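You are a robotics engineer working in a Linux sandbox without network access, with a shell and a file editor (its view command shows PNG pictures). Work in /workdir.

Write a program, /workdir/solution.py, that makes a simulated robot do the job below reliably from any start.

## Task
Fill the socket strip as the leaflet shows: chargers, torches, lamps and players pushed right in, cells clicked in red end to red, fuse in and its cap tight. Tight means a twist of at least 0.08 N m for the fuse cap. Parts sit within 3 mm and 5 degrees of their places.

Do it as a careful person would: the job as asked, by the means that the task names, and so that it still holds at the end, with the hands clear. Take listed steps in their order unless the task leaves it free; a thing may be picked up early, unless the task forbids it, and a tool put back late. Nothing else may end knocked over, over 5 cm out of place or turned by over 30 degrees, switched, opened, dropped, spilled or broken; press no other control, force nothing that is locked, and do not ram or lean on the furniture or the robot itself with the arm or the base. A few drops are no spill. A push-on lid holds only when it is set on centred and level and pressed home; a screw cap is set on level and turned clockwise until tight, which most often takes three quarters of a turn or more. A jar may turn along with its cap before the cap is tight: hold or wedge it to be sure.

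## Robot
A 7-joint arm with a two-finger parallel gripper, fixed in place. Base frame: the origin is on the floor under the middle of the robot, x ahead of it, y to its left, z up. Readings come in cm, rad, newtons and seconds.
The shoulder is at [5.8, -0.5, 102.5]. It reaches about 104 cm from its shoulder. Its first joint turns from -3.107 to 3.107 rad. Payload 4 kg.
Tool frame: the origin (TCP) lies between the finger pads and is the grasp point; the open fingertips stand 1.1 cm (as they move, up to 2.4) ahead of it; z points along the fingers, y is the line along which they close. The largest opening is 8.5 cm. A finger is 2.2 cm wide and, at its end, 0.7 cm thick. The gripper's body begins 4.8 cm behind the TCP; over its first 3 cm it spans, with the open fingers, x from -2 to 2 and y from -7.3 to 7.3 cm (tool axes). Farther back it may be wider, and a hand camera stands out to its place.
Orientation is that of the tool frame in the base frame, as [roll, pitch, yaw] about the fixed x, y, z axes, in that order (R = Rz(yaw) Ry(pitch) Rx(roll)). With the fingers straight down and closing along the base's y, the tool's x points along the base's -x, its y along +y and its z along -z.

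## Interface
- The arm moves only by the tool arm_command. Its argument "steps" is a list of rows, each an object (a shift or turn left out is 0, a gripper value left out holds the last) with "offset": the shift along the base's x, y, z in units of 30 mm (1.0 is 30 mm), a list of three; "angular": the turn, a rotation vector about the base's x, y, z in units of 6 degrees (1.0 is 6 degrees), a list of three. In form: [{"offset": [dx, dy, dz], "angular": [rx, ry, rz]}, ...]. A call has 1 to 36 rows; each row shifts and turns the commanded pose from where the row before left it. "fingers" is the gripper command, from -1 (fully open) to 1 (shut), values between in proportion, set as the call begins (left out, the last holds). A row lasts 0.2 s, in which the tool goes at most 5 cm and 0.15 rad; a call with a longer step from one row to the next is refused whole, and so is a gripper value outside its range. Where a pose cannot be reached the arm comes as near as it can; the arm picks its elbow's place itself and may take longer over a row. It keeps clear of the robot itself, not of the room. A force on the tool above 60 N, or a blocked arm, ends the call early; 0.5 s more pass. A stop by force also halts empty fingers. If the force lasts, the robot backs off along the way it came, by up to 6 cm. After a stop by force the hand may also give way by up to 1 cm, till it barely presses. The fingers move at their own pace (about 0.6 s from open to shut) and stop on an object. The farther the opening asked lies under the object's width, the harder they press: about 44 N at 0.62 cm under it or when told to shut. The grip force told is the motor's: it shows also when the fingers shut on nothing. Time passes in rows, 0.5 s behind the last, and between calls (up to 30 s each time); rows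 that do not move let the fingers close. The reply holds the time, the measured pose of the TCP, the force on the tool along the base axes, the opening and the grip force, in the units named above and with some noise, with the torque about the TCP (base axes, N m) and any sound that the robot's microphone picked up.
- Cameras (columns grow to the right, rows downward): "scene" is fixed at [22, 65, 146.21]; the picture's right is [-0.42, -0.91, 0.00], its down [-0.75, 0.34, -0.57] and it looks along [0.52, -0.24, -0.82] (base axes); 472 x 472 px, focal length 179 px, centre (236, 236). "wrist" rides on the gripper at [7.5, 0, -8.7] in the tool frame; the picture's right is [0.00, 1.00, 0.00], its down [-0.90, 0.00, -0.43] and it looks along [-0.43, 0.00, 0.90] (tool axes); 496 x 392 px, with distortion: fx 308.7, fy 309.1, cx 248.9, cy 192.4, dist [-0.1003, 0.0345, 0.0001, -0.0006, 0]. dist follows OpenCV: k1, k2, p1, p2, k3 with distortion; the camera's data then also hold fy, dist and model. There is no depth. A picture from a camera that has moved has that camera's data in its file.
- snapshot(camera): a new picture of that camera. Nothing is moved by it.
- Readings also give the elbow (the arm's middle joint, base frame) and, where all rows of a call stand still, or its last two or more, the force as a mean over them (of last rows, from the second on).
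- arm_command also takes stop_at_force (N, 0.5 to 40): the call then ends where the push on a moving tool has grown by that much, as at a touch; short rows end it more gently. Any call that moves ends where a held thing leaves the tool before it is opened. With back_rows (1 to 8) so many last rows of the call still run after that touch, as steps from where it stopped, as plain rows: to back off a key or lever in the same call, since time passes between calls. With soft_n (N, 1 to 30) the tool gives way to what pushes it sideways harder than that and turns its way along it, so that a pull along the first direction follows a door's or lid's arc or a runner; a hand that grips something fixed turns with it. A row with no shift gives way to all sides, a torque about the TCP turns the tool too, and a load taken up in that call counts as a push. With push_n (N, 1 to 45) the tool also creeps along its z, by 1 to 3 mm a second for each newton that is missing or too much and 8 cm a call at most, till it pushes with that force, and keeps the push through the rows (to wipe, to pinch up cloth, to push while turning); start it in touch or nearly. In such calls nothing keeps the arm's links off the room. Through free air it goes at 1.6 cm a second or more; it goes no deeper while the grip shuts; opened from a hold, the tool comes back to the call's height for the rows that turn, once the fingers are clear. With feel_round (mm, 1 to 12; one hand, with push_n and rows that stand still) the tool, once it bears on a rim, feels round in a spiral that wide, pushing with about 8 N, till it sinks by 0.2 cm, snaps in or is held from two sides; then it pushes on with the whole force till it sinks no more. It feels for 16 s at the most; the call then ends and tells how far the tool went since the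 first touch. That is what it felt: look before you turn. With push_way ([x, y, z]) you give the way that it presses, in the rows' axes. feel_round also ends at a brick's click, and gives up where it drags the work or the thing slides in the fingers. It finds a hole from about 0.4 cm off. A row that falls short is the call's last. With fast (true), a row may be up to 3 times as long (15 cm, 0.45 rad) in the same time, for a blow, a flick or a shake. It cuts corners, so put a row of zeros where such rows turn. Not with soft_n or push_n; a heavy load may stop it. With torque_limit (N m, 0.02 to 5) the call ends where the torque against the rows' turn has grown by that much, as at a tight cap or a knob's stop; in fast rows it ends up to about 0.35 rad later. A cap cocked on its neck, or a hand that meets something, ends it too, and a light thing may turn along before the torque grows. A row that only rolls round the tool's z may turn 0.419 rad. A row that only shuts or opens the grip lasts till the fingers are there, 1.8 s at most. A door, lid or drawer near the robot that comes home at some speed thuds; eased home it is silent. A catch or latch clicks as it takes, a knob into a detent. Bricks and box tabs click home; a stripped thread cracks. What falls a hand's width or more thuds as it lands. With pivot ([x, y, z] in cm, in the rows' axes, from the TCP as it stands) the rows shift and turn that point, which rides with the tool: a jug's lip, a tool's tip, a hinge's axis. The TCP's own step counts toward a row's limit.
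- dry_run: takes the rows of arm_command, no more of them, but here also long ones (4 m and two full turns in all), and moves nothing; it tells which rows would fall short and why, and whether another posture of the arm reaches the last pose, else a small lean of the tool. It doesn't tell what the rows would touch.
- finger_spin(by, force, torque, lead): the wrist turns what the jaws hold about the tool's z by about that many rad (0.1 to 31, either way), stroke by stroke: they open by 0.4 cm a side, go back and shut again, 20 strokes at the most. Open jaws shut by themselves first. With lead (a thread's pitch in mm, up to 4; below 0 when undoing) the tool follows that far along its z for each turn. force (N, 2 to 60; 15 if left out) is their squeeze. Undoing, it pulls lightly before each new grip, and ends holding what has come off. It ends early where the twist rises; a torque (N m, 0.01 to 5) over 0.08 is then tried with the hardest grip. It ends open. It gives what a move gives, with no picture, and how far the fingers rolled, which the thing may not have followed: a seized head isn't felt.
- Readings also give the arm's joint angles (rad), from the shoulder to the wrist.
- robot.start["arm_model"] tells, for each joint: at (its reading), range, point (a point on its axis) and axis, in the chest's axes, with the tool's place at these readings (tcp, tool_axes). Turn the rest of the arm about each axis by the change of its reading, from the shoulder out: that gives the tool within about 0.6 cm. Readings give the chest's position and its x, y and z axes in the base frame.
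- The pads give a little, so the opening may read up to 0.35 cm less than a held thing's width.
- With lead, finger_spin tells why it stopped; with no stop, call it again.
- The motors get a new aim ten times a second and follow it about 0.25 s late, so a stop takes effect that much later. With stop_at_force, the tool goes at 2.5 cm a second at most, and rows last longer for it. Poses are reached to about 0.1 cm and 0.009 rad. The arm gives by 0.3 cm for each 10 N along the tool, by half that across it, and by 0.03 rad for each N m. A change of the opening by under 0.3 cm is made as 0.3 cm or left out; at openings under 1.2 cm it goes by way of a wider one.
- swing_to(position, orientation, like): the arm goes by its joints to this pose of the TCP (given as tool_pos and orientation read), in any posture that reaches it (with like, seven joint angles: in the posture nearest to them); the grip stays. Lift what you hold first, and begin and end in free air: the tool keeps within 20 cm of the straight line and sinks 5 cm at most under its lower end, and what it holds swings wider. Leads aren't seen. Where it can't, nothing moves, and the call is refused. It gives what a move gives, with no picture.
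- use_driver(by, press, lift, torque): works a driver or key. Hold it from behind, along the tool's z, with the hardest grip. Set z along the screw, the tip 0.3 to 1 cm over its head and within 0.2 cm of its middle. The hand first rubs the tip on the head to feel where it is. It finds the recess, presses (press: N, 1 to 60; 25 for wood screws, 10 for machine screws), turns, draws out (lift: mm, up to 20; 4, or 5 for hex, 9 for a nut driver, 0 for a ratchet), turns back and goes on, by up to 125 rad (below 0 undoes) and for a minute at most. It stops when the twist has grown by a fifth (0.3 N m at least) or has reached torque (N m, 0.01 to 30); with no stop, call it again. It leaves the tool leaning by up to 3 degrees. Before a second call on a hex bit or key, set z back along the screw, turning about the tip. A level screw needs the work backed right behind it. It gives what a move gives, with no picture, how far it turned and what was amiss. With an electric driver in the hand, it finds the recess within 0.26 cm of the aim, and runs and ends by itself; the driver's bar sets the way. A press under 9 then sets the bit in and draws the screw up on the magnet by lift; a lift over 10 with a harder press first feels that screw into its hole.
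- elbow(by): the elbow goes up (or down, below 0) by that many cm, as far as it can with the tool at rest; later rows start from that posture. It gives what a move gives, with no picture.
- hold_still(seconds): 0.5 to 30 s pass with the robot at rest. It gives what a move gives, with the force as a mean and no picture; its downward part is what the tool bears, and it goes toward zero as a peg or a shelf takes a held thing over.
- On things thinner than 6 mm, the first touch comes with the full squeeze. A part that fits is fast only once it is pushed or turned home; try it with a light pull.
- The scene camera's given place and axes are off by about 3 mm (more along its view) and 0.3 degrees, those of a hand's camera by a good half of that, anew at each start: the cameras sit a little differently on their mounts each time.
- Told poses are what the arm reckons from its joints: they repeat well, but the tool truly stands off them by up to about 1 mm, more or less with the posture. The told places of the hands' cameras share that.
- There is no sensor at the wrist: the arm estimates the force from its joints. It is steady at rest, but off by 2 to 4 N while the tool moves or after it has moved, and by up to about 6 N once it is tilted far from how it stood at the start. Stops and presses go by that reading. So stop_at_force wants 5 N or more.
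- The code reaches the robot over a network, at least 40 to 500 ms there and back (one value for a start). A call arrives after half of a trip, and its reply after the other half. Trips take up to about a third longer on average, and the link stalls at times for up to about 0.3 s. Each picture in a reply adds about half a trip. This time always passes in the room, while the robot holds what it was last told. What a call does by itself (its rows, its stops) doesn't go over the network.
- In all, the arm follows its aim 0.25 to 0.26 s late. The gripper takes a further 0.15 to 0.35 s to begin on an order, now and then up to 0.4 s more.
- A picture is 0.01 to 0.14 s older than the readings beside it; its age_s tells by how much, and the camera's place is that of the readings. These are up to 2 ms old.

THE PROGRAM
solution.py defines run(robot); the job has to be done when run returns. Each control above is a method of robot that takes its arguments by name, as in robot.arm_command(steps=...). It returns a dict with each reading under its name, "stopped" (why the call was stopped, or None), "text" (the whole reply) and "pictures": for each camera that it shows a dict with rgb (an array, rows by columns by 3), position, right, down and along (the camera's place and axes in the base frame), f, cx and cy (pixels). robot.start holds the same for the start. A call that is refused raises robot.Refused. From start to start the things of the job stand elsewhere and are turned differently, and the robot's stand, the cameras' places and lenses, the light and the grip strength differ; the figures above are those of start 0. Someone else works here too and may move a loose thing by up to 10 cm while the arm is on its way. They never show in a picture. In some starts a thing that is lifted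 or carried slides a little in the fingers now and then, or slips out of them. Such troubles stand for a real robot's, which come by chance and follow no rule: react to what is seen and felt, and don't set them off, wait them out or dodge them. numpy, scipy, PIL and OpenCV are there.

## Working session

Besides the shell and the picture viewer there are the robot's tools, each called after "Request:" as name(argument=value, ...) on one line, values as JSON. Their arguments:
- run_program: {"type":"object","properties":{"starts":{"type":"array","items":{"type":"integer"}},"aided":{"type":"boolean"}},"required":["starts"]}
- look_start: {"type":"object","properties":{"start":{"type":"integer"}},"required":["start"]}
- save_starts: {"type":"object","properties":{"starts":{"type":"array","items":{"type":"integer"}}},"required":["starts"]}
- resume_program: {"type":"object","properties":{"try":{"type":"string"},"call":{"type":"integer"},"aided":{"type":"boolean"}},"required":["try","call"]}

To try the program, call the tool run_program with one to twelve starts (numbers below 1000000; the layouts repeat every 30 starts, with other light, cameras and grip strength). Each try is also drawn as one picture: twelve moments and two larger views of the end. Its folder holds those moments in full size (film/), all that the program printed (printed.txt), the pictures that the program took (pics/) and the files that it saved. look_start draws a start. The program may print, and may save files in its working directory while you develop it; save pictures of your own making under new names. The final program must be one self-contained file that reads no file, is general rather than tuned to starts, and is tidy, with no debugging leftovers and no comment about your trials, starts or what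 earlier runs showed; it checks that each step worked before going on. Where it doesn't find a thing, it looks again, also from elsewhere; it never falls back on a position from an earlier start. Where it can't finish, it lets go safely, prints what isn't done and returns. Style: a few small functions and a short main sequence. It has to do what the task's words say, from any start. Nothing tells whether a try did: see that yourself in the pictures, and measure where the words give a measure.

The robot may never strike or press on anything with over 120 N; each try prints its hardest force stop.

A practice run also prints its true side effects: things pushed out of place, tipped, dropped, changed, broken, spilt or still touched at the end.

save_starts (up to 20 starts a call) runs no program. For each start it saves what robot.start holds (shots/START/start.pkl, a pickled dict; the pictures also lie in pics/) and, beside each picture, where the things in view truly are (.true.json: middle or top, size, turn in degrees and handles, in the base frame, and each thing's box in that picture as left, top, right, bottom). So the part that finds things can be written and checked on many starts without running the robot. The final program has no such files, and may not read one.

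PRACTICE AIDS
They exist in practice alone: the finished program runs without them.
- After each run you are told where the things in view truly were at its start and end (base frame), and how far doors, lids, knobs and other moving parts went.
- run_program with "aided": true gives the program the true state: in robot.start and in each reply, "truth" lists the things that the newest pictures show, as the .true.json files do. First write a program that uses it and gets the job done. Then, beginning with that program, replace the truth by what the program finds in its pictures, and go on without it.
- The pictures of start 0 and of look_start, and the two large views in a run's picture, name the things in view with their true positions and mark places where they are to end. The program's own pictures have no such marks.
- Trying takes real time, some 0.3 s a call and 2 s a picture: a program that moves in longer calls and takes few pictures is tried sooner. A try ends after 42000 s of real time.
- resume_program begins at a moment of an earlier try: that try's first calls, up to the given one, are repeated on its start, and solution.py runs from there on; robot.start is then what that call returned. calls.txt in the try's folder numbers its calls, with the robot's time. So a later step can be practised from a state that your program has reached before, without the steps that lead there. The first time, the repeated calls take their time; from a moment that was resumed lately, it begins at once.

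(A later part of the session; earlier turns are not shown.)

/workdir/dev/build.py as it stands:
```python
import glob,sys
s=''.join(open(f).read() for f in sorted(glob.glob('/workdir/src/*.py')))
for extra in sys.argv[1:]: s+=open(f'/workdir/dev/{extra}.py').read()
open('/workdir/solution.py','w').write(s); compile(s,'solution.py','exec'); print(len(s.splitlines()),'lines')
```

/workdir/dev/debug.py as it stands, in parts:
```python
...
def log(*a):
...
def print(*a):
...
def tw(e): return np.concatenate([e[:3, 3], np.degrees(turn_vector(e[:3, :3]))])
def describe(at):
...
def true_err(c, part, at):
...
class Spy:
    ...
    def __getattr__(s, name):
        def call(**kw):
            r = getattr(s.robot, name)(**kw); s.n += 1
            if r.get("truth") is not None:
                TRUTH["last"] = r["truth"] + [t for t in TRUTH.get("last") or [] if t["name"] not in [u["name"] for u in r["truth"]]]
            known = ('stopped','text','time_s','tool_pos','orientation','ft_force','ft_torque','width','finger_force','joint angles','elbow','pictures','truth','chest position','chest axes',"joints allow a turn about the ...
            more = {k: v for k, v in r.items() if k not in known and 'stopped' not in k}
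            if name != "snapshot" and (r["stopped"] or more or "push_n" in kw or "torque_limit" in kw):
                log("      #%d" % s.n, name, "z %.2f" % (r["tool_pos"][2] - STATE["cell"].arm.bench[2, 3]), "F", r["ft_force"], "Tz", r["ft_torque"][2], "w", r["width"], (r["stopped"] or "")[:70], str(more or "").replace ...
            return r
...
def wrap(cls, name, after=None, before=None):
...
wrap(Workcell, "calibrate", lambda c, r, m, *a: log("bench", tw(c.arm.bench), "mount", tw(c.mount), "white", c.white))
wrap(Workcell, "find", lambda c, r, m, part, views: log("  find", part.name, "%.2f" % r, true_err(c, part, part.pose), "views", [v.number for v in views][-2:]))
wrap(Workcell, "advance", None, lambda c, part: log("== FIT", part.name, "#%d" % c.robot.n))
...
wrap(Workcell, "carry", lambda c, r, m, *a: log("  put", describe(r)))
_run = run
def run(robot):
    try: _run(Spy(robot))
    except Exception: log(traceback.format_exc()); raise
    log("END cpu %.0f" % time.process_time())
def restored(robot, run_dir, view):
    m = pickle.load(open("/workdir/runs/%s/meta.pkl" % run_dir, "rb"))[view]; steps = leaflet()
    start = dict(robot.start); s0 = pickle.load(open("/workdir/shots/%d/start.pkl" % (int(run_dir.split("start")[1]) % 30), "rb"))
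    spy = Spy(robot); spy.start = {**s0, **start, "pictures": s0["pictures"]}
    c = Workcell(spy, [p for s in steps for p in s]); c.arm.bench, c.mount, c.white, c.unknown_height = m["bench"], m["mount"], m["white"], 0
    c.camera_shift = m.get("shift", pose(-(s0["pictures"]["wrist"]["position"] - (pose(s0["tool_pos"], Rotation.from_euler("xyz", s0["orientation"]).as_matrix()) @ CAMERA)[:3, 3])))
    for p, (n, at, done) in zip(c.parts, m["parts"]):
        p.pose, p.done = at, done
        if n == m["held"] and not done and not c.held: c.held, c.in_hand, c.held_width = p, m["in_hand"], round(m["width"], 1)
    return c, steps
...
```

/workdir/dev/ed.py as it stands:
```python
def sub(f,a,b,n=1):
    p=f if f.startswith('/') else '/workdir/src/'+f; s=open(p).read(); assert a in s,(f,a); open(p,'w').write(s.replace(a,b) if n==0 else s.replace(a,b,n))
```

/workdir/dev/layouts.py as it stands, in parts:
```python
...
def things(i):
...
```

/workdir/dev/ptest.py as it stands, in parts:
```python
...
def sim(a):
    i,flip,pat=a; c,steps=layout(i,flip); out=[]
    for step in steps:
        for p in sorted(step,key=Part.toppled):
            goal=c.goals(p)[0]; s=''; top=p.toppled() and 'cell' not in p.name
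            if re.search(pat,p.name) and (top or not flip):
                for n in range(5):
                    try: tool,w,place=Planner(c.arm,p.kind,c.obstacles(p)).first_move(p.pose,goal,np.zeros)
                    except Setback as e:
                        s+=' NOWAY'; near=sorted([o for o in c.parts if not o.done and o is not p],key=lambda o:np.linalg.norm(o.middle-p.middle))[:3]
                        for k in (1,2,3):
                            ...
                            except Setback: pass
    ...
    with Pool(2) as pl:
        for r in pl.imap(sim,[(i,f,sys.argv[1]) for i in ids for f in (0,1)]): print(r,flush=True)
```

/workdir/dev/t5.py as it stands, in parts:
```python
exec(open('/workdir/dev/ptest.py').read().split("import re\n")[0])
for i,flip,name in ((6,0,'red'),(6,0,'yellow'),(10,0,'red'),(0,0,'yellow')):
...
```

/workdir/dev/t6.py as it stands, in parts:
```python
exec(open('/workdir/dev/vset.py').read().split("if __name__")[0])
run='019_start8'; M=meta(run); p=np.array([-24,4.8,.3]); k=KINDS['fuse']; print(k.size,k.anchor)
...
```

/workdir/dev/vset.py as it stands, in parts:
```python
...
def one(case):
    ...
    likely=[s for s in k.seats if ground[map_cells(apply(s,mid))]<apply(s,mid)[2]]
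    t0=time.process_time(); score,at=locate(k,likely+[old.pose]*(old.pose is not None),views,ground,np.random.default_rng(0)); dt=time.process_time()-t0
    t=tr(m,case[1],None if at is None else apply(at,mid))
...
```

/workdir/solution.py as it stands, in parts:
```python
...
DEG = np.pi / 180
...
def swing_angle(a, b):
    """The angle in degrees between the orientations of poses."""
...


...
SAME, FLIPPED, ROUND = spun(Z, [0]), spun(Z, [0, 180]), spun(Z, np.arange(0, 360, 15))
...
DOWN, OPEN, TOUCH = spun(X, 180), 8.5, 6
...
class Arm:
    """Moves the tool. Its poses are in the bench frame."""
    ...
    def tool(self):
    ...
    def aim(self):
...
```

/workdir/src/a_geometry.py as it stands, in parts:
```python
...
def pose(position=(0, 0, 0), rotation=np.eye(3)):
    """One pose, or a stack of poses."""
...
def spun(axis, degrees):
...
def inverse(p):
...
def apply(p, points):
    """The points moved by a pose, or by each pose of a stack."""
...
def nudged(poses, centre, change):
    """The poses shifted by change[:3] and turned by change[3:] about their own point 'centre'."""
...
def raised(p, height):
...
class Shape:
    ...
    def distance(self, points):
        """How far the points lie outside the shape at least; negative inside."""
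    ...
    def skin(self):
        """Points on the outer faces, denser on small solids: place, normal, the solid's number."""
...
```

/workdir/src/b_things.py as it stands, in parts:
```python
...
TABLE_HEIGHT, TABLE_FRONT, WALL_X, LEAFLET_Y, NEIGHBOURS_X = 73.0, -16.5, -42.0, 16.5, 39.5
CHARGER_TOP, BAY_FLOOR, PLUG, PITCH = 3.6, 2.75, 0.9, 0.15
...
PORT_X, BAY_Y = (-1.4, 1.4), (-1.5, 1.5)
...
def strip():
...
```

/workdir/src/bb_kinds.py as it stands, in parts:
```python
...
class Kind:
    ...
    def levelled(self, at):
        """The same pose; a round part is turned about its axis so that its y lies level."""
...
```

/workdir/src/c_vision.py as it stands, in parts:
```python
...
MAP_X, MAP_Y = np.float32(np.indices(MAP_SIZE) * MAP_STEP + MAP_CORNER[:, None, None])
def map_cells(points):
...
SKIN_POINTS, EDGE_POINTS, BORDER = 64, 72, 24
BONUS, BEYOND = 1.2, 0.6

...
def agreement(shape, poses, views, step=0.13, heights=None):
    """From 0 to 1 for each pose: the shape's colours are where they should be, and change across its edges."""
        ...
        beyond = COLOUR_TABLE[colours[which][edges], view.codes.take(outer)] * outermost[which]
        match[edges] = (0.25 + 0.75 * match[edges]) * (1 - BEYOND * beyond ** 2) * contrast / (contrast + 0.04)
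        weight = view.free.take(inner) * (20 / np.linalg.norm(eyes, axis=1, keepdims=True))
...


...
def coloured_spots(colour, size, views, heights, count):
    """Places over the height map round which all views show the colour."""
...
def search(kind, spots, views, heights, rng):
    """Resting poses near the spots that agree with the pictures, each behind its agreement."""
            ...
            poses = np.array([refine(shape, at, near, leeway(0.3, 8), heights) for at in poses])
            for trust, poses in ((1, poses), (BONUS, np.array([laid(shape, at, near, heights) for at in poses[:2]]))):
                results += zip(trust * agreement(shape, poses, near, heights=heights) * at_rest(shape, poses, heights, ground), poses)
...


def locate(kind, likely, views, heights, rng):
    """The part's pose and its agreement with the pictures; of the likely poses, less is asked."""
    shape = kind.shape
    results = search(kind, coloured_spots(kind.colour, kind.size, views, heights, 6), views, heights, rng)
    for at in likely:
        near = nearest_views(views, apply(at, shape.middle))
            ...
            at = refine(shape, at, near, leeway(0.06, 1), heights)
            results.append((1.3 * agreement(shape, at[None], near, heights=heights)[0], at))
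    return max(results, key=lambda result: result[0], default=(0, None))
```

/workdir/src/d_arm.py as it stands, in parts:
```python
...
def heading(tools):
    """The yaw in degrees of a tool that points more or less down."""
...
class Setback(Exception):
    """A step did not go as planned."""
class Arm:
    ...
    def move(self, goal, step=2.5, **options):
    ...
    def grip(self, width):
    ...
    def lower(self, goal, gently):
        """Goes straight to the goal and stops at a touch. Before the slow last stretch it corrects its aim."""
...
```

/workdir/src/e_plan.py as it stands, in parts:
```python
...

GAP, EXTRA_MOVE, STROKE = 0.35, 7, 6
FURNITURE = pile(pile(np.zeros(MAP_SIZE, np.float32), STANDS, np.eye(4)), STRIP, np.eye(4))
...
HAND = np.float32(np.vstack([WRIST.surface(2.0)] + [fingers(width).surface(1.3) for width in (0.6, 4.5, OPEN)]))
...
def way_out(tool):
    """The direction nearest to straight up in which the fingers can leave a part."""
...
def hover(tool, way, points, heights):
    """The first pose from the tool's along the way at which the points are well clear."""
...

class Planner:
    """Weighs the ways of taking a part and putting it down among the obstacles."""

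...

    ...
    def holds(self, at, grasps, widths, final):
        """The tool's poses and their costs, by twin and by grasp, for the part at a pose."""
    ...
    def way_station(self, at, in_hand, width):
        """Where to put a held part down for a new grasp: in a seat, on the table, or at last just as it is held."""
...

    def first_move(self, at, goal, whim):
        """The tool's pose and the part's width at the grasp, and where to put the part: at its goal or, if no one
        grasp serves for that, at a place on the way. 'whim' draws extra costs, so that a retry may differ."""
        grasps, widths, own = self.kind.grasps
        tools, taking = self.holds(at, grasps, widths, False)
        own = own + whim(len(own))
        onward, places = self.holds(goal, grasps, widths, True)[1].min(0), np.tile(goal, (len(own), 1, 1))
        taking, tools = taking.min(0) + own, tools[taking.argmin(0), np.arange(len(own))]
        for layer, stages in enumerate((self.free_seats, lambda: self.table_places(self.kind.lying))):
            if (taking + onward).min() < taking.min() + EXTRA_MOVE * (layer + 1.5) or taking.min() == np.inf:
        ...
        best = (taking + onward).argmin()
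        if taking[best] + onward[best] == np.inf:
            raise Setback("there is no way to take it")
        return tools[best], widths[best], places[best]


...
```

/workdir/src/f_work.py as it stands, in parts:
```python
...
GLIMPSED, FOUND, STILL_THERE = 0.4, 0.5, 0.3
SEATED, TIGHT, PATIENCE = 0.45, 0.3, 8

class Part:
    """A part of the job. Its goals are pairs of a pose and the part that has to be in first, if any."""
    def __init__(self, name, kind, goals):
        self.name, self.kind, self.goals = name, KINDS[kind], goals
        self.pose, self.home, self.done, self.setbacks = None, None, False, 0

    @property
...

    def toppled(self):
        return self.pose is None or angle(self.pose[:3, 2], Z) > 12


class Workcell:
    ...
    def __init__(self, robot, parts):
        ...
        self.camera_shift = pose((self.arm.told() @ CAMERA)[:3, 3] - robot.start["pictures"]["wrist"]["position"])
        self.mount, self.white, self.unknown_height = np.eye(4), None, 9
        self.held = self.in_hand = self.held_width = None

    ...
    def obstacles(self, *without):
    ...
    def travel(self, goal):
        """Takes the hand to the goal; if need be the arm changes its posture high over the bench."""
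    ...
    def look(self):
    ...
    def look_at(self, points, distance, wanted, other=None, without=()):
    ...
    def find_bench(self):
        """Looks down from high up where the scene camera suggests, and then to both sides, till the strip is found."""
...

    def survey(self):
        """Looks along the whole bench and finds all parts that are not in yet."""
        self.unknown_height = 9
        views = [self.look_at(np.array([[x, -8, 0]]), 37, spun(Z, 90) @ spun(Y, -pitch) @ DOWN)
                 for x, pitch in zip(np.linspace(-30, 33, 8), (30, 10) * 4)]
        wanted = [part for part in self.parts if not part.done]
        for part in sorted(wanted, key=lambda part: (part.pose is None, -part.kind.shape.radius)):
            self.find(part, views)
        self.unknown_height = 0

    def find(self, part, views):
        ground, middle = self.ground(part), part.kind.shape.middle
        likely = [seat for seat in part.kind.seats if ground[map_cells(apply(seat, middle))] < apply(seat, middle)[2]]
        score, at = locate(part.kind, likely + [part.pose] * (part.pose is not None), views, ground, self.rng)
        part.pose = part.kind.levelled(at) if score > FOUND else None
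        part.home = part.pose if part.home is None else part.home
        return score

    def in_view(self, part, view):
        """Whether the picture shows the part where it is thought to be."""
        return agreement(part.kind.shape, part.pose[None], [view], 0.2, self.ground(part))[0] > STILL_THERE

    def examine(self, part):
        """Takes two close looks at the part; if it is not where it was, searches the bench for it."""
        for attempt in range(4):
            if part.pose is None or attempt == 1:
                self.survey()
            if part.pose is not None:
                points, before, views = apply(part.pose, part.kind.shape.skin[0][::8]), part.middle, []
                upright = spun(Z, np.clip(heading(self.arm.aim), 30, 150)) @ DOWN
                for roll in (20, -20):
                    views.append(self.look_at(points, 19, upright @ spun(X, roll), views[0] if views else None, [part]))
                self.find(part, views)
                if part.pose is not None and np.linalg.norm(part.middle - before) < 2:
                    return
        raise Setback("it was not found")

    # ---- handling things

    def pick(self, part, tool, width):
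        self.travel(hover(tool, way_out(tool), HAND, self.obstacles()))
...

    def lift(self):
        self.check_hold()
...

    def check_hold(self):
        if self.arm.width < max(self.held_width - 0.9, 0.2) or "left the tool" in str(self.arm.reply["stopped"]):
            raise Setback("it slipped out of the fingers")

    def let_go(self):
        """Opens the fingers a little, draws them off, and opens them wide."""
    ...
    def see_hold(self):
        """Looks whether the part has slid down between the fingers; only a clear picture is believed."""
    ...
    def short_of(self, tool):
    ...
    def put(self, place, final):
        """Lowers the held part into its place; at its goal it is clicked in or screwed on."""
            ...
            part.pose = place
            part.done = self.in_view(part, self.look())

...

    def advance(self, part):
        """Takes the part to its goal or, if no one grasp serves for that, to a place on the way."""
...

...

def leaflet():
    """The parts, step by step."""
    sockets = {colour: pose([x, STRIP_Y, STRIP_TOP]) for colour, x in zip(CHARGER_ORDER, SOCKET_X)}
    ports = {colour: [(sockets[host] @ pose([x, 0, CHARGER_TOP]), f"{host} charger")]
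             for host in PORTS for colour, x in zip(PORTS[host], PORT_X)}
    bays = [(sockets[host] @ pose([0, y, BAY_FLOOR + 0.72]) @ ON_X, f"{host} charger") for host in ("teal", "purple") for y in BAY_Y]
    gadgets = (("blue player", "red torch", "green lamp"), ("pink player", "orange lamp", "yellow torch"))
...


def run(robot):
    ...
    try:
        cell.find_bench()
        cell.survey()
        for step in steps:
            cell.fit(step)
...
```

```bash
cd /workdir && python - <<'E'
exec(open('/workdir/dev/ed.py').read())
# vision
sub('c_vision.py','BONUS, BEYOND = 1.2, 0.6','TRUST_RESTING, TRUST_LIKELY, TRUST_ASTRAY = 1.2, 1.3, 0.85')
sub('c_vision.py','(1 - BEYOND * beyond ** 2)','(1 - 0.6 * beyond ** 2)')
sub('c_vision.py','(BONUS, np.array','(TRUST_RESTING, np.array')
sub('c_vision.py','''def locate(kind, likely, views, heights, rng):
    """The part's pose and its agreement with the pictures; of the likely poses, less is asked."""
    shape = kind.shape
    results = search(kind, coloured_spots(kind.colour, kind.size, views, heights, 6), views, heights, rng)
''','''def locate(kind, likely, false_leads, views, heights, rng):
    """The part's agreement with the pictures and its pose, away from the false leads. Of the likely poses less is
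    asked, and more of those among the neighbour's things."""
    def fresh(point):
        return all(np.linalg.norm((point - lead)[:2]) > 2 for lead in false_leads)

    shape, spots = kind.shape, coloured_spots(kind.colour, kind.size, views, heights, 6 + len(false_leads))
    results = [(score * TRUST_ASTRAY ** (at[0, 3] > NEIGHBOURS_X), at)
               for score, at in search(kind, filter(fresh, spots), views, heights, rng)]
''')
sub('c_vision.py','''(1.3 * agreement(shape, at[None], near, heights=heights)[0], at))
    return max(results, key''','''(TRUST_LIKELY * agreement(shape, at[None], near, heights=heights)[0], at))
    results = [(score, at) for score, at in results if fresh(apply(at, shape.middle))]
    return max(results, key''')
# planner
sub('e_plan.py','''    def first_move(self, at, goal, whim):
        """The tool's pose and the part's width at the grasp, and where to put the part: at its goal or, if no one
        grasp serves for that, at a place on the way. 'whim' draws extra costs, so that a retry may differ."""
        grasps, widths, own = self.kind.grasps
        tools, taking = self.holds(at, grasps, widths, False)
        own = own + whim(len(own))
        onward, places = self.holds(goal, grasps, widths, True)[1].min(0), np.tile(goal, (len(own), 1, 1))
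        taking, tools = taking.min(0) + own, tools[taking.argmin(0), np.arange(len(own))]
''','''    def takings(self, at):
        """For each grasp: the tool's pose, the part's pose in the hand, and the cost. In a cramped place the hand may
        come a little askew; the fingers then straighten the part as they close."""
        grasps, widths, _ = self.kind.grasps
        stances = nudged(at, self.kind.shape.middle, np.outer([0, -ASKEW, ASKEW], [0, 0, 0, 0, 0, DEG]))
        tools, costs = map(np.concatenate, zip(*(self.holds(stance, grasps, widths, False) for stance in stances)))
        costs[len(self.kind.twins):] += 5
        best, each = costs.argmin(0), np.arange(len(grasps))
        return tools[best, each], inverse(tools[best, each]) @ stances[best // len(self.kind.twins)], costs[best, each]

    def first_move(self, at, goal, whim):
        """The grasp (the tool's pose, the part's pose in the hand, its width) and where to put the part: at its goal or,
        if no one grasp serves for that, at a place on the way. 'whim' draws extra costs, so that a retry may differ."""
        (grasps, widths, own), (tools, in_hands, taking) = self.kind.grasps, self.takings(at)
        own = own + whim(len(own))
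        onward, places = self.holds(goal, grasps, widths, True)[1].min(0), np.tile(goal, (len(own), 1, 1))
        taking = taking + own
''')
sub('e_plan.py','''        if taking[best] + onward[best] == np.inf:
            raise Setback("there is no way to take it")
        return tools[best], widths[best], places[best]''','''        if taking[best] + onward[best] == np.inf:
            raise Cramped("there is no way to take it")
        return (tools[best], in_hands[best], widths[best]), places[best]''')
sub('e_plan.py','GAP, EXTRA_MOVE, STROKE = 0.35, 7, 6','GAP, ASKEW, EXTRA_MOVE, STROKE = 0.35, 8, 7, 6')
sub('e_plan.py','''class Planner:
''','''class Cramped(Setback):
    """The hand has no room to take a part."""


class Planner:
''')
# work
f='f_work.py'
sub(f,'SEATED, TIGHT, PATIENCE = 0.45, 0.3, 8','SEATED, TIGHT, PATIENCE = 0.45, 0.3, 14')
sub(f,'''        self.pose, self.home, self.done, self.setbacks = None, None, False, 0
''','''        self.pose, self.home, self.false_leads = None, None, []
        self.done, self.moves, self.setbacks = False, 0, 0
''')
sub(f,'''    def toppled(self):''','''    def distance(self, point):
        return np.inf if self.pose is None else np.linalg.norm(self.middle - point)

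    def toppled(self):''')
s=open('/workdir/src/f_work.py').read()
a=s.index('    def survey(self):'); b=s.index('    def lift(self):')
s=s[:a]+'''    def survey(self):
        """Looks along the bench for all parts that are not in yet; if one is missing, also over and behind the strip."""
        self.unknown_height, views, wanted = TALLEST, [], [part for part in self.parts if not part.done]
        for y in (-8, 8):
            views += [self.look_at(np.array([[x, y, 0]]), 37, spun(Z, 90) @ spun(Y, -pitch) @ DOWN)
                      for x, pitch in zip(np.linspace(-30, 33, 8), (30, 10) * 4)]
            for part in sorted(wanted, key=lambda part: (part.pose is None, -part.kind.shape.radius)):
                self.find(part, views, GLIMPSED)
            wanted = [part for part in wanted if part.pose is None]
            if not wanted:
                break
        self.unknown_height = 0

    def find(self, part, views, enough):
        ground, middle = self.ground(part), part.kind.shape.middle
        likely = [seat for seat in part.kind.seats if ground[map_cells(apply(seat, middle))] < apply(seat, middle)[2]]
        likely += [part.pose] * (part.pose is not None)
        score, at = locate(part.kind, likely, part.false_leads, views, ground, self.rng)
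        part.pose = part.kind.levelled(at) if score > enough else None
        part.home = part.pose if part.home is None else part.home

    def in_view(self, part):
        """Whether a new picture shows the part where it is thought to be."""
        return agreement(part.kind.shape, part.pose[None], [self.look()], 0.2, self.ground(part))[0] > STILL_THERE

    def examine(self, part):
        """Takes two close looks at the part; if it is not where it was, searches the bench for it."""
        for attempt in range(5):
            if part.pose is None or self.unknown_height:
                self.survey()
            if part.pose is None:
                part.false_leads = []
                continue
            points, before, views = apply(part.pose, part.kind.shape.skin[0][::8]), part.middle, []
            yaw = self.rng.uniform(20, 160) if attempt or part.setbacks else np.clip(heading(self.arm.aim), 30, 150)
            for roll in (20, -20):
                views.append(self.look_at(points, 19, spun(Z, yaw) @ DOWN @ spun(X, roll), views[0] if views else None, [part]))
            self.find(part, views, FOUND)
            if part.distance(before) < 2:
                part.false_leads = []
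                return
            part.false_leads += [before] * (part.pose is None)
        raise Setback("it was not found")

    # ---- handling things

    def pick(self, part, tool, in_hand, width):
        self.travel(hover(tool, way_out(tool), HAND, self.obstacles()))
        if not self.in_view(part):
            raise Setback("it has been moved")
        self.arm.grip(width + 2 * GAP)
        if not (self.arm.lower(tool, 1.0) or self.arm.lower(tool, 1.0) or self.short_of(tool) < 0.25):
            raise Setback("the fingers met something on their way down")
        self.arm.grip(0)
        if not -0.5 < self.arm.width - width < 0.3:
            raise Setback(f"the fingers closed to {self.arm.width} cm, not {width} cm")
        off = (inverse(tool) @ self.arm.tool)[:3, 3] * [1, 0, 1]
        self.held, self.in_hand, self.held_width = part, pose(-off) @ in_hand, width
        self.lift()
        self.see_hold()

'''+s[b:]
a=s.index('    def advance(self, part):'); b=s.index('def leaflet():')
s=s[:a]+'''    def take(self, part, goal):
        """Picks the part up so that it can go to the goal or to a place on the way; gives that place."""
        planner = Planner(self.arm, part.kind, self.obstacles(part))
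        grasp, place = planner.first_move(part.pose, goal, lambda count: 2 * part.setbacks * self.rng.random(count))
        self.pick(part, *grasp)
        return place

    def put_aside(self, keep_clear=0):
        planner = Planner(self.arm, self.held.kind, np.maximum(self.obstacles(), keep_clear), holding=True)
        self.put(planner.way_station(self.arm.tool @ self.in_hand, self.in_hand, self.held_width), False)

    def make_room(self, part):
        """Moves the nearest loose part away from one that the hand cannot get at."""
        other = min(self.parts, key=lambda other: np.inf if other.done or other is part else other.distance(part.middle))
        if other.done or other is part or other.distance(part.middle) > 10:
            raise Setback("there is no way to take it")
        self.examine(other)
        self.take(other, other.pose)
        self.put_aside(np.float32(np.hypot(MAP_X - part.middle[0], MAP_Y - part.middle[1]) < 8) * TALLEST)

    def advance(self, part):
        """Takes the part to its goal or, if no one grasp serves for that, to a place on the way."""
        self.examine(part)
        goals = self.goals(part)
        try:
            place = self.take(part, goals[0])
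        except Cramped:
            return self.make_room(part)
        final = np.allclose(place, goals[0])
        for place in (goals[:1] * 2 + goals[::-1] + goals[:1] if final else [place] * 2):
            try:
                return self.put(place, final)
            except Setback as setback:
                print(f"{part.name}: {setback}")
                self.lift()
        part.setbacks += 1
        self.put_aside()

    def recover(self):
        """Sets down whatever is still in the hand and draws the hand off. The bench has to be surveyed anew."""
        with suppress(Setback):
            self.check_hold()
            self.arm.move(raised(self.arm.aim, -self.arm.aim[2, 3]), 0.5, stop_at_force=TOUCH)
        with suppress(Setback):
            self.let_go()
        self.unknown_height = TALLEST

    def fit(self, step):
        """Works through the parts of a step, those that stand upright first, and starts a part over after a setback."""
        while left := [part for part in step if not part.done and part.moves < PATIENCE and self.goals(part)]:
            part = min(left, key=lambda part: part.setbacks + part.toppled())
            part.moves += 1
            try:
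                self.advance(part)
            except Setback as setback:
                print(f"{part.name}: {setback}")
                part.setbacks += 1
                self.recover()


'''+s[b:]
open('/workdir/src/f_work.py','w').write(s)
sub(f,'''        if self.arm.width < max(self.held_width - 0.9, 0.2) or "left the tool" in str(self.arm.reply["stopped"]):
            raise Setback("it slipped out of the fingers")''','''        if self.held and (self.arm.width < max(self.held_width - 0.9, 0.2) or "left the tool" in str(self.arm.reply["stopped"])):
            self.held.pose, self.held = None, None
        if not self.held:
            raise Setback("it slipped out of the fingers")''')
sub(f,'np.eye(4), None, 9\n','np.eye(4), None, TALLEST\n')
sub(f,'SEATED, TIGHT, PATIENCE = 0.45, 0.3, 14','SEATED, TALLEST, TIGHT, PATIENCE = 0.45, 9, 0.3, 14')
sub(f,'part.done = self.in_view(part, self.look())','part.done = self.in_view(part)')
sub(f,'''    ports = {colour: [(sockets[host] @ pose([x, 0, CHARGER_TOP]), f"{host} charger")]
             for host in PORTS for colour, x in zip(PORTS[host], PORT_X)}
''','''    ports = {colour: [(sockets[host] @ pose([x, 0, CHARGER_TOP]), BEFORE_LAMP.get(colour, f"{host} charger"))]
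             for host in PORTS for colour, x in zip(PORTS[host], PORT_X)}
''')
sub(f,'''SEATED, TALLEST, TIGHT, PATIENCE = 0.45, 9, 0.3, 14
''','''SEATED, TALLEST, TIGHT, PATIENCE = 0.45, 9, 0.3, 14
BEFORE_LAMP = {"green": "red torch", "orange": "pink player"}  # a tall lamp would be in the way of its neighbour
''')
sub('/workdir/dev/ptest.py','try: tool,w,place=Planner','try: (tool,_,w),place=Planner')
sub('/workdir/dev/ptest.py','for p in sorted(step,key=Part.toppled):',"for p in sorted(step,key=lambda p:p.toppled()+2*('lamp' in p.name)):")
sub('/workdir/dev/ptest.py',"for f in (0,1)","for f in eval(sys.argv[3] if len(sys.argv)>3 else '(0,1)')")
sub('/workdir/dev/vset.py','(old.pose is not None),views','(old.pose is not None),[],views')
E
time python dev/ptest.py . "range(0,30)" "(0,)" 2>&1 | cut -c1-330
```

```text
0a teal: l28/s0 w6.8>G | yellow: l5/s5 w6.9>tab(35,3) l40/s0 w2.0>seat l10/s0 w2.1>G
1a yellow: l45/s0 w2.1>G
2a white: l10/s0 w5.2>tab(34,-1) l50/s0 w5.2>seat l0/s0 w4.8>G | red: l35/s0 w2.1>G | yellow: l5/s5 w6.9>tab(37,-13) l40/s0 w2.0>seat l10/s0 w2.1>G
3a white: l0/s0 w5.2>tab(32,4) l50/s0 w5.2>seat l0/s0 w4.8>G | yellow: l45/s0 w2.1>G
4a cap: l13/s0 w2.6>G | white: l10/s0 w5.2>tab(34,-1) l50/s0 w5.2>seat l0/s0 w4.8>G | red: l0/s0 w2.0>tab(35,-9) l40/s0 w2.0>G | yellow: l11/s5 w6.9>tab(35,-9) l50/s0 w2.0>G
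5a white: l0/s0 w5.2>tab(32,4) l50/s0 w5.2>seat l0/s0 w4.8>G | red: l5/s5 w6.9>tab(33,6) l40/s0 w2.0>G | yellow: l37/s0 w2.0>seat l10/s0 w2.1>G
6a teal: l30/s0 w6.8>tab(34,-11) l0/s0 w6.8>tab(36,-6) l50/s0 w6.8>seat l0/s0 w5.2>G | red: l25/s0 w2.1>seat l10/s0 w2.1>G | yellow: l0/s0 w2.0>tab(37,-13) l40/s0 w2.0>seat l10/s0 w2.1>G
7a red: l5/s5 w6.9>tab(35,-9) l40/s0 w2.0>G | yellow: l40/s0 w2.1>G
8a cap: l40/s0 w2.6>tab(35,-11) l0/s0 w2.6>G | red: l5/s5 w6.9>tab(35,-9) l40/s0 w2.0>G
9a yellow: l5/s5 w6.9>tab(-33,3) l50/s0 w2.0>G
10a red: l0/s0 w2.0>tab(37,-13) l40/s0 w2.1>seat l10/s0 w2.1>G | yellow: l5/s5 w6.9>tab(-36,0) l40/s0 w2.0>seat l10/s0 w2.1>G
11a red: l5/s0 w2.0>tab(35,-14) l40/s0 w2.0>G | yellow: l34/s0 w2.1>G
12a teal: l20/s0 w6.8>tab(-33,-1) l0/s0 w6.8>tab(36,-6) l50/s0 w6.8>seat l0/s0 w5.2>G | yellow: l25/s0 w2.0>seat l10/s0 w2.1>G
13a red: l35/s0 w2.0>G | yellow: l5/s5 w6.9>tab(35,-9) l50/s0 w2.0>G
14a red: l35/s0 w2.0>G | yellow: l5/s0 w2.0>tab(-37,-6) l40/s0 w2.0>seat l10/s0 w2.1>G
15a red: l5/s5 w6.9>tab(35,-9) l40/s0 w2.0>G | yellow: l5/s0 w2.0>tab(35,-9) l50/s0 w2.0>G
16a cap: l23/s6 w2.6>G | black: l13/s0 w5.2>G | red: l5/s0 w2.0>tab(37,-11) l40/s0 w2.0>G | yellow: l5/s5 w6.9>tab(-36,0) l40/s0 w2.0>seat l10/s0 w2.1>G
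17a white: l0/s0 w5.2>tab(31,9) l50/s0 w5.2>seat l0/s0 w4.8>G | red: l35/s0 w2.0>G
18a teal: l30/s0 w6.8>seat l0/s0 w5.2>G | yellow: l45/s0 w2.0>G
19a red: l11/s5 w6.9>tab(37,-13) l40/s0 w2.0>seat l10/s0 w2.1>G | yellow: l35/s0 w2.0>seat l10/s0 w2.1>G
20a yellow: l5/s5 w6.9>tab(-36,0) l40/s0 w2.0>seat l10/s0 w2.1>G
21a red: l4/s0 w2.0>tab(33,-9) l40/s0 w2.0>G | yellow: l5/s5 w6.9>tab(35,-9) l50/s0 w2.0>G
22a red: l2/s0 w2.0>tab(35,-14) l40/s0 w2.0>G | yellow: l25/s0 w2.1>seat l10/s0 w2.1>G
23a yellow: l5/s5 w6.9>tab(-33,3) l50/s0 w2.0>G
24a yellow: l5/s0 w2.0>tab(35,-9) l50/s0 w2.0>G
25a red: l0/s0 w2.0>tab(37,-11) l40/s0 w2.0>G | yellow: l5/s0 w2.0>tab(-37,-6) l40/s0 w2.0>seat l10/s0 w2.1>G
26a teal: l20/s0 w6.8>tab(36,-6) l50/s0 w6.8>seat l0/s0 w5.2>G | red: l5/s5 w6.9>tab(35,-9) l40/s0 w2.0>G | yellow: l0/s0 w2.0>tab(-37,-6) l40/s0 w2.0>seat l10/s0 w2.1>G
27a cap: l24/s0 w2.6>G | teal: l40/s0 w6.8>seat l0/s0 w5.2>G | red: l5/s5 w6.9>tab(35,-14) l40/s0 w2.0>G | yellow: l5/s5 w6.9>tab(35,-9) l50/s0 w2.0>G
28a teal: l30/s0 w6.8>seat l0/s0 w5.2>G | white: l0/s0 w5.2>tab(36,-6) l50/s0 w5.2>seat l10/s0 w5.2>G | red: l35/s0 w2.1>seat l10/s0 w2.1>G | yellow: l5/s5 w6.9>tab(-36,0) l40/s0 w2.0>seat l10/s0 w2.1>G
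29a red: l35/s0 w2.0>G | yellow: l5/s5 w6.9>tab(37,-13) l40/s0 w2.0>seat l10/s0 w2.1>G
real	2m10.478s
user	4m12.506s
sys	0m1.423s
```

```bash
cd /workdir && python - <<'E'
s=open('dev/debug.py').read()
a=s.index('wrap(Workcell, "find"'); b=s.index('_run = run')
s=s[:a]+'''_locate = locate
def locate(*a):
    r = _locate(*a); STATE["score"] = r[0]; return r
_agreement = agreement
def agreement(*a, **k):
    r = STATE["agree"] = _agreement(*a, **k); return r
wrap(Workcell, "find", lambda c, r, m, part, views, enough: log("  find" if enough == FOUND else "  glimpse", part.name, "%.2f" % STATE["score"], true_err(c, part, part.pose), "views", [v.number for v in views][-2:]))
wrap(Workcell, "in_view", lambda c, r, m, part: log("  in_view %.2f" % STATE["agree"][0], part.name, true_err(c, part, part.pose), "view", len(META) - 1))
wrap(Workcell, "advance", None, lambda c, part: log("== FIT", part.name, "#%d" % c.robot.n, "view", len(META) - 1))
wrap(Workcell, "make_room", None, lambda c, part: log("  MAKE ROOM"))
wrap(Workcell, "survey", None, lambda c: log("== SURVEY #%d" % c.robot.n))
wrap(Arm, "swing", lambda a, r, m, goal: log("  swing", r, describe(goal), m, "->", a.reply["joint angles"]), lambda a, goal: a.reply["joint angles"])
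wrap(Arm, "tap", lambda a, r, m, touch: log("      tap", touch[:2, 3], "z %.2f" % r, "F", a.reply["ft_force"][2]))
wrap(Arm, "lower", lambda a, r, m, goal, g: log("      lower", r, "off", (a.tool - goal)[:3, 3], "%.1f" % swing_angle(a.tool, goal), "F", a.reply["ft_force"][2], "J", np.array(a.reply["joint angles"])))
_move = Arm.move
def move(a, goal, step=2.5, **o):
    r = _move(a, goal, step, **o)
    if step == 0.17: STATE.setdefault("press", []).append("%.2f/%.0f" % (a.tool[2, 3], a.reply["ft_force"][2]))
    return r
Arm.move = move
wrap(Arm, "press", lambda a, r, m, f: log("      press", " ".join(STATE.pop("press", [])), "end %.2f/%.0f" % (a.tool[2, 3], a.reply["ft_force"][2]), a.heard))
def hold_note(c, r, m):
    s = STATE["agree"]
    log("  hold %.2f best %.2f at %.1f" % (s[:5].max(), s.max(), s.argmax() * 0.1 - 0.2), "" if c.in_hand is m else "SLID", "w", c.arm.width, true_err(c, c.held, META[-1]["tool"] @ c.in_hand), "view", len(META) - 1)
wrap(Workcell, "see_hold", hold_note, lambda c: c.in_hand)
wrap(Planner, "first_move", lambda p, r, m, at, goal, *a: log("  plan", describe(r[0][0]), "w", r[0][2], "askew %.0f" % (0 if p.kind.twins is ROUND else swing_angle(r[0][0] @ r[0][1], at)), "-> goal" if np.allclose(r[1], goal) else "-> %s" % tw(r[1]), "%.1fs" % STATE["cpu"]))
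wrap(Workcell, "carry", lambda c, r, m, *a: log("  put", describe(r)))
'''+s[b:]
s=s.replace('''(r["stopped"] or more or "push_n" in kw or "torque_limit" in kw)''','''(r["stopped"] and "stop_at_force" not in kw or more or "push_n" in kw or name == "elbow")''')
s=s.replace('''    log("END cpu %.0f" % time.process_time())''','''    log("END cpu %.0f" % time.process_time(), "setbacks", {p.name: p.setbacks for p in STATE["cell"].parts if p.setbacks})''')
s=s.replace('c.arm.bench, c.mount, c.white, c.unknown_height = m["bench"], m["mount"], m["white"], 0','c.arm.bench, c.mount, c.white, c.unknown_height = m["bench"], m["mount"], m["white"], 0')
s=s.replace('''        p.pose, p.done = at, done
''','''        p.pose, p.done, p.home = at, done, at
        if done: p.pose = min((g for g, _ in p.goals), key=lambda g: abs(g - at).sum())
''')
open('dev/debug.py','w').write(s)
E
sed -i 's/^        cell.survey()$//' src/f_work.py && python - <<'E'
exec(open('/workdir/dev/ed.py').read())
sub('f_work.py','cell.find_bench()\n\n','cell.find_bench()\n')
E
python dev/build.py debug; python -m pyflakes solution.py 2>&1 | head
```

```text
1634 lines
python3.13: No module named pyflakes
```

Request:
run_program(starts=[2,6,8,9], aided=true)

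```text
start 2: the program ran to its end; ended at 1553 s after 841 calls; force stops 0; side effects: none; picture: runs/023_start2/film.png
truly, at the start (base frame, cm): black usb charger middle [41.6, -44.7, 76.7], turned -135.0 degrees; red usb torch middle [43.7, -24.8, 73.8], turned -118.0 degrees; green usb lamp middle [55.9, -18.4, 77.7], turned -135.0 degrees; teal cell charger middle [27.0, -59.3, 76.9], turned -135.0 degrees; rechargeable cell middle [30.6, -46.9, 74.9], turned -135.0 degrees; rechargeable cell middle [27.4, -43.6, 74.9], turned 45.0 degrees; white usb charger middle [63.0, -27.4, 75.4], turned 110.0 degrees; blue usb player middle [41.7, -32.5, 76.9], turned -135.0 degrees; yellow usb torch middle [54.4, -25.3, 73.8], turned -126.0 degrees; purple cell charger middle [49.0, -37.3, 76.9], turned -135.0 degrees; rechargeable cell middle [24.5, -52.7, 74.9], turned 45.0 degrees; rechargeable cell middle [21.5, -49.8, 74.9], turned -135.0 degrees; grey usb charger middle [34.2, -52.0, 76.7], turned -135.0 degrees; pink usb player middle [38.2, -36.1, 76.9], turned -135.0 degrees; orange usb lamp middle [48.8, -25.4, 77.7], turned -135.0 degrees; fuse cap middle [24.8, -74.2, 74.1], turned -90.0 degrees
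truly, at the end (base frame, cm): black usb charger middle [57.8, -41.9, 77.7], turned -135.0 degrees; red usb torch middle [58.7, -40.9, 83.2], turned -134.0 degrees; green usb lamp middle [56.9, -42.9, 83.8], turned -135.0 degrees; teal cell charger middle [52.1, -47.7, 77.9], turned -135.0 degrees; rechargeable cell middle [41.5, -60.4, 80.6], turned -135.0 degrees; rechargeable cell middle [51.0, -46.6, 80.6], turned -135.0 degrees; white usb charger middle [46.2, -53.5, 77.7], turned -135.0 degrees; blue usb player middle [47.2, -52.6, 83.0], turned -135.0 degrees; yellow usb torch middle [45.2, -54.5, 83.2], turned 45.0 degrees; purple cell charger middle [40.5, -59.3, 77.9], turned -135.0 degrees; rechargeable cell middle [53.1, -48.7, 80.6], turned -135.0 degrees; rechargeable cell middle [39.4, -58.2, 80.6], turned -135.0 degrees; grey usb charger middle [34.6, -65.1, 77.7], turned -135.0 degrees; pink usb player middle [35.6, -64.1, 83.0], turned -135.0 degrees; orange usb lamp middle [33.6, -66.1, 83.8], turned -135.0 degrees; fuse cap middle [64.1, -35.6, 78.2], turned 86.0 degrees
All parts are in.

start 6: the program ran to its end; ended at 2736 s after 1535 calls; force stops 0; side effects: none; picture: runs/023_start6/film.png
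truly, at the start (base frame, cm): fuse middle [66.5, 14.8, 75.1], turned -45.0 degrees; black usb charger middle [55.3, 38.0, 76.7], turned -45.0 degrees; red usb torch middle [36.1, 38.9, 73.8], turned 133.0 degrees; green usb lamp middle [29.0, 52.3, 77.7], turned -45.0 degrees; teal cell charger middle [84.5, 21.0, 75.6], turned 141.0 degrees; rechargeable cell middle [57.5, 27.1, 74.9], turned -45.0 degrees; rechargeable cell middle [54.2, 23.9, 74.9], turned 135.0 degrees; white usb charger middle [40.6, 52.8, 76.7], turned -45.0 degrees; blue usb player middle [43.1, 38.2, 76.9], turned -45.0 degrees; yellow usb torch middle [30.1, 41.8, 73.6], turned -132.0 degrees; purple cell charger middle [47.9, 45.5, 76.9], turned -45.0 degrees; rechargeable cell middle [63.4, 21.0, 74.9], turned 135.0 degrees; rechargeable cell middle [60.4, 17.9, 74.9], turned -45.0 degrees; grey usb charger middle [62.6, 30.7, 76.7], turned -45.0 degrees; pink usb player middle [46.7, 34.6, 76.9], turned -45.0 degrees; orange usb lamp middle [36.1, 45.3, 77.7], turned -45.0 degrees
truly, at the end (base frame, cm): black usb charger middle [52.5, 54.2, 77.7], turned -45.0 degrees; red usb torch middle [51.5, 55.2, 83.2], turned -45.0 degrees; green usb lamp middle [53.5, 53.3, 83.8], turned -45.0 degrees; teal cell charger middle [58.3, 48.5, 77.9], turned -45.0 degrees; rechargeable cell middle [59.3, 49.6, 80.5], turned -45.0 degrees; rechargeable cell middle [57.2, 47.5, 80.6], turned -45.0 degrees; white usb charger middle [64.1, 42.6, 77.7], turned -45.0 degrees; blue usb player middle [63.0, 43.8, 83.0], turned -45.0 degrees; yellow usb torch middle [65.1, 41.6, 83.2], turned 134.0 degrees; purple cell charger middle [69.9, 36.9, 77.9], turned -45.0 degrees; rechargeable cell middle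 [70.9, 38.0, 80.5], turned -45.0 degrees; rechargeable cell middle [68.8, 35.9, 80.5], turned -45.0 degrees; grey usb charger middle [75.7, 31.1, 77.7], turned -45.0 degrees; orange usb lamp middle [75.8, 9.3, 74.0], turned -75.0 degrees; fuse cap middle [46.2, 60.6, 78.1], turned 3.0 degrees
Not done: orange lamp.

start 8: the program ran to its end; ended at 1084 s after 603 calls; force stops 0; side effects: none; picture: runs/023_start8/film.png
truly, at the start (base frame, cm): black usb charger middle [48.2, 31.0, 76.7], turned -45.0 degrees; red usb torch middle [33.6, 38.9, 73.8], turned 126.0 degrees; green usb lamp middle [21.9, 45.3, 77.7], turned -45.0 degrees; teal cell charger middle [62.9, 16.4, 76.9], turned -45.0 degrees; rechargeable cell middle [50.4, 20.0, 74.9], turned -45.0 degrees; rechargeable cell middle [47.2, 16.8, 74.9], turned 135.0 degrees; white usb charger middle [33.5, 45.7, 76.7], turned -45.0 degrees; blue usb player middle [36.1, 31.1, 76.9], turned -45.0 degrees; yellow usb torch middle [25.4, 41.7, 77.1], turned -45.0 degrees; purple cell charger middle [40.8, 38.4, 76.9], turned -45.0 degrees; rechargeable cell middle [56.3, 13.9, 74.9], turned 135.0 degrees; rechargeable cell middle [52.1, 12.0, 74.9], turned -45.0 degrees; grey usb charger middle [55.6, 23.6, 76.7], turned -45.0 degrees; pink usb player middle [39.6, 27.6, 76.9], turned -45.0 degrees; orange usb lamp middle [29.0, 38.2, 77.7], turned -45.0 degrees; fuse cap middle [58.2, 0.8, 74.3], turned -44.0 degrees
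truly, at the end (base frame, cm): black usb charger middle [45.5, 47.2, 77.7], turned -45.0 degrees; red usb torch middle [44.5, 48.2, 83.2], turned -45.0 degrees; green usb lamp middle [46.4, 46.3, 83.8], turned 135.0 degrees; teal cell charger middle [51.2, 41.5, 77.9], turned -45.0 degrees; rechargeable cell middle [63.9, 30.9, 80.6], turned -45.0 degrees; rechargeable cell middle [50.2, 40.4, 80.5], turned -45.0 degrees; white usb charger middle [57.1, 35.6, 77.7], turned -45.0 degrees; blue usb player middle [56.1, 36.6, 83.0], turned -45.0 degrees; yellow usb torch middle [58.0, 34.6, 83.2], turned 135.0 degrees; purple cell charger middle [62.8, 29.9, 77.9], turned -45.0 degrees; rechargeable cell middle [52.3, 42.5, 80.5], turned -45.0 degrees; rechargeable cell middle [61.8, 28.8, 80.5], turned -45.0 degrees; grey usb charger middle [68.7, 24.0, 77.7], turned -45.0 degrees; pink usb player middle [67.7, 25.0, 83.0], turned -45.0 degrees; orange usb lamp middle [69.7, 23.0, 83.8], turned -45.0 degrees; fuse cap middle [39.1, 53.5, 78.1], turned 90.0 degrees
All parts are in.

start 9: the program ran to its end; ended at 1032 s after 573 calls; force stops 0; side effects: none; picture: runs/023_start9/film.png
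truly, at the start (base frame, cm): fuse middle [55.9, 18.4, 75.1], turned -45.0 degrees; black usb charger middle [44.7, 41.6, 76.7], turned -45.0 degrees; red usb torch middle [29.0, 45.3, 77.1], turned -45.0 degrees; green usb lamp middle [18.4, 55.9, 77.7], turned -45.0 degrees; teal cell charger middle [59.3, 26.9, 76.9], turned -45.0 degrees; rechargeable cell middle [46.9, 30.6, 74.9], turned -45.0 degrees; rechargeable cell middle [43.6, 27.4, 74.9], turned 135.0 degrees; white usb charger middle [30.0, 56.3, 76.7], turned -45.0 degrees; blue usb player middle [32.5, 41.7, 76.9], turned -45.0 degrees; yellow usb torch middle [23.4, 56.2, 73.8], turned 125.0 degrees; purple cell charger middle [37.3, 49.0, 76.9], turned -45.0 degrees; rechargeable cell middle [52.8, 24.5, 74.9], turned 135.0 degrees; rechargeable cell middle [49.8, 21.5, 74.9], turned -45.0 degrees; grey usb charger middle [52.0, 34.2, 76.7], turned -45.0 degrees; pink usb player middle [36.1, 38.2, 76.9], turned -45.0 degrees; orange usb lamp middle [25.5, 48.8, 77.7], turned -45.0 degrees
truly, at the end (base frame, cm): black usb charger middle [41.9, 57.8, 77.7], turned -45.0 degrees; red usb torch middle [41.0, 58.8, 83.2], turned -45.0 degrees; green usb lamp middle [42.9, 56.8, 83.8], turned 135.0 degrees; teal cell charger middle [47.7, 52.0, 77.9], turned -45.0 degrees; rechargeable cell middle [60.3, 41.5, 80.5], turned -45.0 degrees; rechargeable cell middle [58.2, 39.4, 80.6], turned -45.0 degrees; white usb charger middle [53.5, 46.2, 77.7], turned -45.0 degrees; blue usb player middle [52.6, 47.2, 83.0], turned -45.0 degrees; yellow usb torch middle [54.6, 45.1, 83.2], turned -45.0 degrees; purple cell charger middle [59.3, 40.4, 77.9], turned -45.0 degrees; rechargeable cell middle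 [48.7, 53.1, 80.5], turned -44.0 degrees; rechargeable cell middle [46.6, 51.0, 80.5], turned -45.0 degrees; grey usb charger middle [65.1, 34.6, 77.7], turned -45.0 degrees; pink usb player middle [64.2, 35.6, 83.0], turned -45.0 degrees; fuse cap middle [35.6, 64.1, 78.1], turned -63.0 degrees
All parts are in.
```

```bash
cd /workdir; for s in 2 6 8 9; do echo "--- $s"; grep -E "PRINT|END|MAKE|SLID|swing|elbow" runs/023_start$s/log.txt | cut -c1-150 | head -60; done
```

```text
--- 2
  10   swing True [-0.   -6.02 34.92] lean 26 slant 0 yaw 90 [-0.07, 0.501, 0.634, 1.412, -0.297, 1.325, -2.426] -> [-0.937, 0.155, 0.012, 1.681, -0.0
  14   swing True [-0.   -6.02 26.92] lean 26 slant 0 yaw 90 [-0.937, 0.155, 0.012, 1.681, -0.066, 0.864, 0.15] -> [-1.056, 0.271, 0.002, 1.806, -0.20
 194 PRINT fuse: it did not go down into its place
 298 PRINT fuse cap: it slipped out of the fingers
 298 PRINT fuse cap: it slipped out of the fingers
 305 PRINT fuse cap: the arm was stopped on its way (stopped in row 7: the arm was blocked (hand on something outside); the commanded pose is now the 
 312 PRINT fuse cap: the arm was stopped on its way (stopped in row 7: the arm was blocked (hand on something outside); the commanded pose is now the 
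 731       #371 elbow z 5.51 F [-1.5, -2.2, -0.8] Tz -0.08 w 5.21  {'out of reach, approached as far as the arm can': 'row 1'}
 918       #477 elbow z 9.83 F [-0.6, -2.6, -0.7] Tz 0.07 w 8.51  {'out of reach, approached as far as the arm can': 'row 1'}
1082       #570 elbow z 15.87 F [-0.1, -2.6, -2.8] Tz 0.4 w 2.08  {'out of reach, approached as far as the arm can': 'row 1'}
1345 PRINT yellow torch: the fingers closed to 6.17 cm, not 6.9 cm
1430       #770 elbow z 5.93 F [-1.3, -2.8, -0.3] Tz -0.18 w 8.51  {'out of reach, approached as far as the arm can': 'row 1'}
1553 PRINT All parts are in.
1553 END cpu 103 setbacks {'fuse cap': 3, 'yellow torch': 1}
--- 6
   8   swing True [-0.   -6.02 34.92] lean 26 slant 0 yaw 90 [1.522, 0.154, -0.009, 1.665, 0.0, 1.321, 1.609] -> [0.684, 0.131, 0.0, 1.705, 0.054, 0.8
  12   swing True [-0.   -6.02 26.92] lean 26 slant 0 yaw 90 [0.684, 0.131, 0.0, 1.705, 0.054, 0.862, -0.12] -> [0.595, 0.37, -0.002, 1.656, -0.129, 0
 383 PRINT white charger: the arm was stopped on its way (stopped in row 5: the held thing left the tool; the commanded pose is now the measured one)
 383 PRINT white charger: it slipped out of the fingers
 492 PRINT grey charger: the arm was stopped on its way (stopped in row 8: the held thing left the tool; the commanded pose is now the measured one)
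 492 PRINT grey charger: it slipped out of the fingers
 622       #302 elbow z 9.56 F [-0.9, 2.1, 0.2] Tz 0.01 w 8.47  {'out of reach, approached as far as the arm can': 'row 1'}
 892       #438 elbow z 9.87 F [-1.1, 2.2, 0.2] Tz 0.14 w 5.21  {'out of reach, approached as far as the arm can': 'row 1'}
 922       #453 elbow z 11.07 F [0.8, -0.8, 0.0] Tz 0.19 w 8.51  {'out of reach, approached as far as the arm can': 'row 1'}
1125 PRINT grey charger: it did not go down into its place
1202 PRINT grey charger: it did not go down into its place
1280 PRINT grey charger: it did not go down into its place
1434 PRINT cell 2: the arm was stopped on its way (stopped in row 12: the held thing left the tool; the commanded pose is now the measured one)
1434 PRINT cell 2: it slipped out of the fingers
1610 PRINT cell 4: it did not click in
1631 PRINT cell 4: it did not click in
1984   MAKE ROOM
1992 PRINT orange lamp: there is no way to take it
2032   MAKE ROOM
2244 PRINT orange lamp: the fingers met something on their way down
2284   MAKE ROOM
2284 PRINT orange lamp: there is no way to take it
2323   MAKE ROOM
2323 PRINT orange lamp: there is no way to take it
2362   MAKE ROOM
2362 PRINT orange lamp: there is no way to take it
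2401   MAKE ROOM
2401 PRINT orange lamp: there is no way to take it
2440   MAKE ROOM
2440 PRINT orange lamp: there is no way to take it
2448       #1359 elbow z 18.08 F [0.2, -0.9, -0.9] Tz 0.21 w 8.51  {'out of reach, approached as far as the arm can': 'row 1'}
2481   MAKE ROOM
2481 PRINT orange lamp: there is no way to take it
2490       #1385 elbow z 18.01 F [-0.3, -0.3, 0.2] Tz 0.15 w 8.51  {'out of reach, approached as far as the arm can': 'row 1'}
2523   MAKE ROOM
2523 PRINT orange lamp: there is no way to take it
2562   MAKE ROOM
2562 PRINT orange lamp: there is no way to take it
2571       #1435 elbow z 19.01 F [-0.8, 1.0, -1.3] Tz 0.1 w 8.51  {'out of reach, approached as far as the arm can': 'row 1'}
2603   MAKE ROOM
2603 PRINT orange lamp: there is no way to take it
2642   MAKE ROOM
2642 PRINT orange lamp: there is no way to take it
2683       #1504 elbow z 9.10 F [1.0, 2.4, 1.0] Tz 0.13 w 8.51  {'out of reach, approached as far as the arm can': 'row 1'}
2686   MAKE ROOM
2686 PRINT orange lamp: there is no way to take it
2726   MAKE ROOM
2726 PRINT orange lamp: there is no way to take it
2736 PRINT Not done: orange lamp.
2736 END cpu 231 setbacks {'white charger': 1, 'grey charger': 3, 'cell 2': 1, 'orange lamp': 14}
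--- 8
   8   swing True [-0.   -6.02 34.92] lean 26 slant 0 yaw 90 [1.098, 0.351, -0.113, 1.62, 0.045, 1.171, 1.923] -> [0.836, 0.141, 0.003, 1.696, 0.066, 
  12   swing True [-0.   -6.02 26.92] lean 26 slant 0 yaw 90 [0.836, 0.141, 0.003, 1.696, 0.066, 0.859, -0.14] -> [0.552, 0.152, 0.017, 1.962, -0.197,
 155       #68 elbow z 4.76 F [-1.1, -2.6, 0.0] Tz 0.02 w 2.55  {'out of reach, approached as far as the arm can': 'row 1'}
 195       #91 elbow z 10.30 F [-1.0, -0.7, -0.4] Tz 0.05 w 2.62  {'out of reach, approached as far as the arm can': 'row 1'}
 829       #450 elbow z 14.72 F [-1.7, 0.7, 0.7] Tz 0.09 w 1.99  {'out of reach, approached as far as the arm can': 'row 1'}
1084 PRINT All parts are in.
1084 END cpu 78 setbacks {}
--- 9
   8   swing True [-0.   -6.02 34.92] lean 26 slant 0 yaw 90 [1.52, 0.278, 0.045, 1.382, -0.012, 1.482, 1.667] -> [0.848, 0.147, -0.012, 1.689, 0.065,
  11   swing True [-0.   -6.02 26.92] lean 26 slant 0 yaw 90 [0.848, 0.147, -0.012, 1.689, 0.065, 0.864, -0.136] -> [0.834, 0.244, -0.023, 1.843, 0.07
1032 PRINT All parts are in.
1032 END cpu 70 setbacks {}
```

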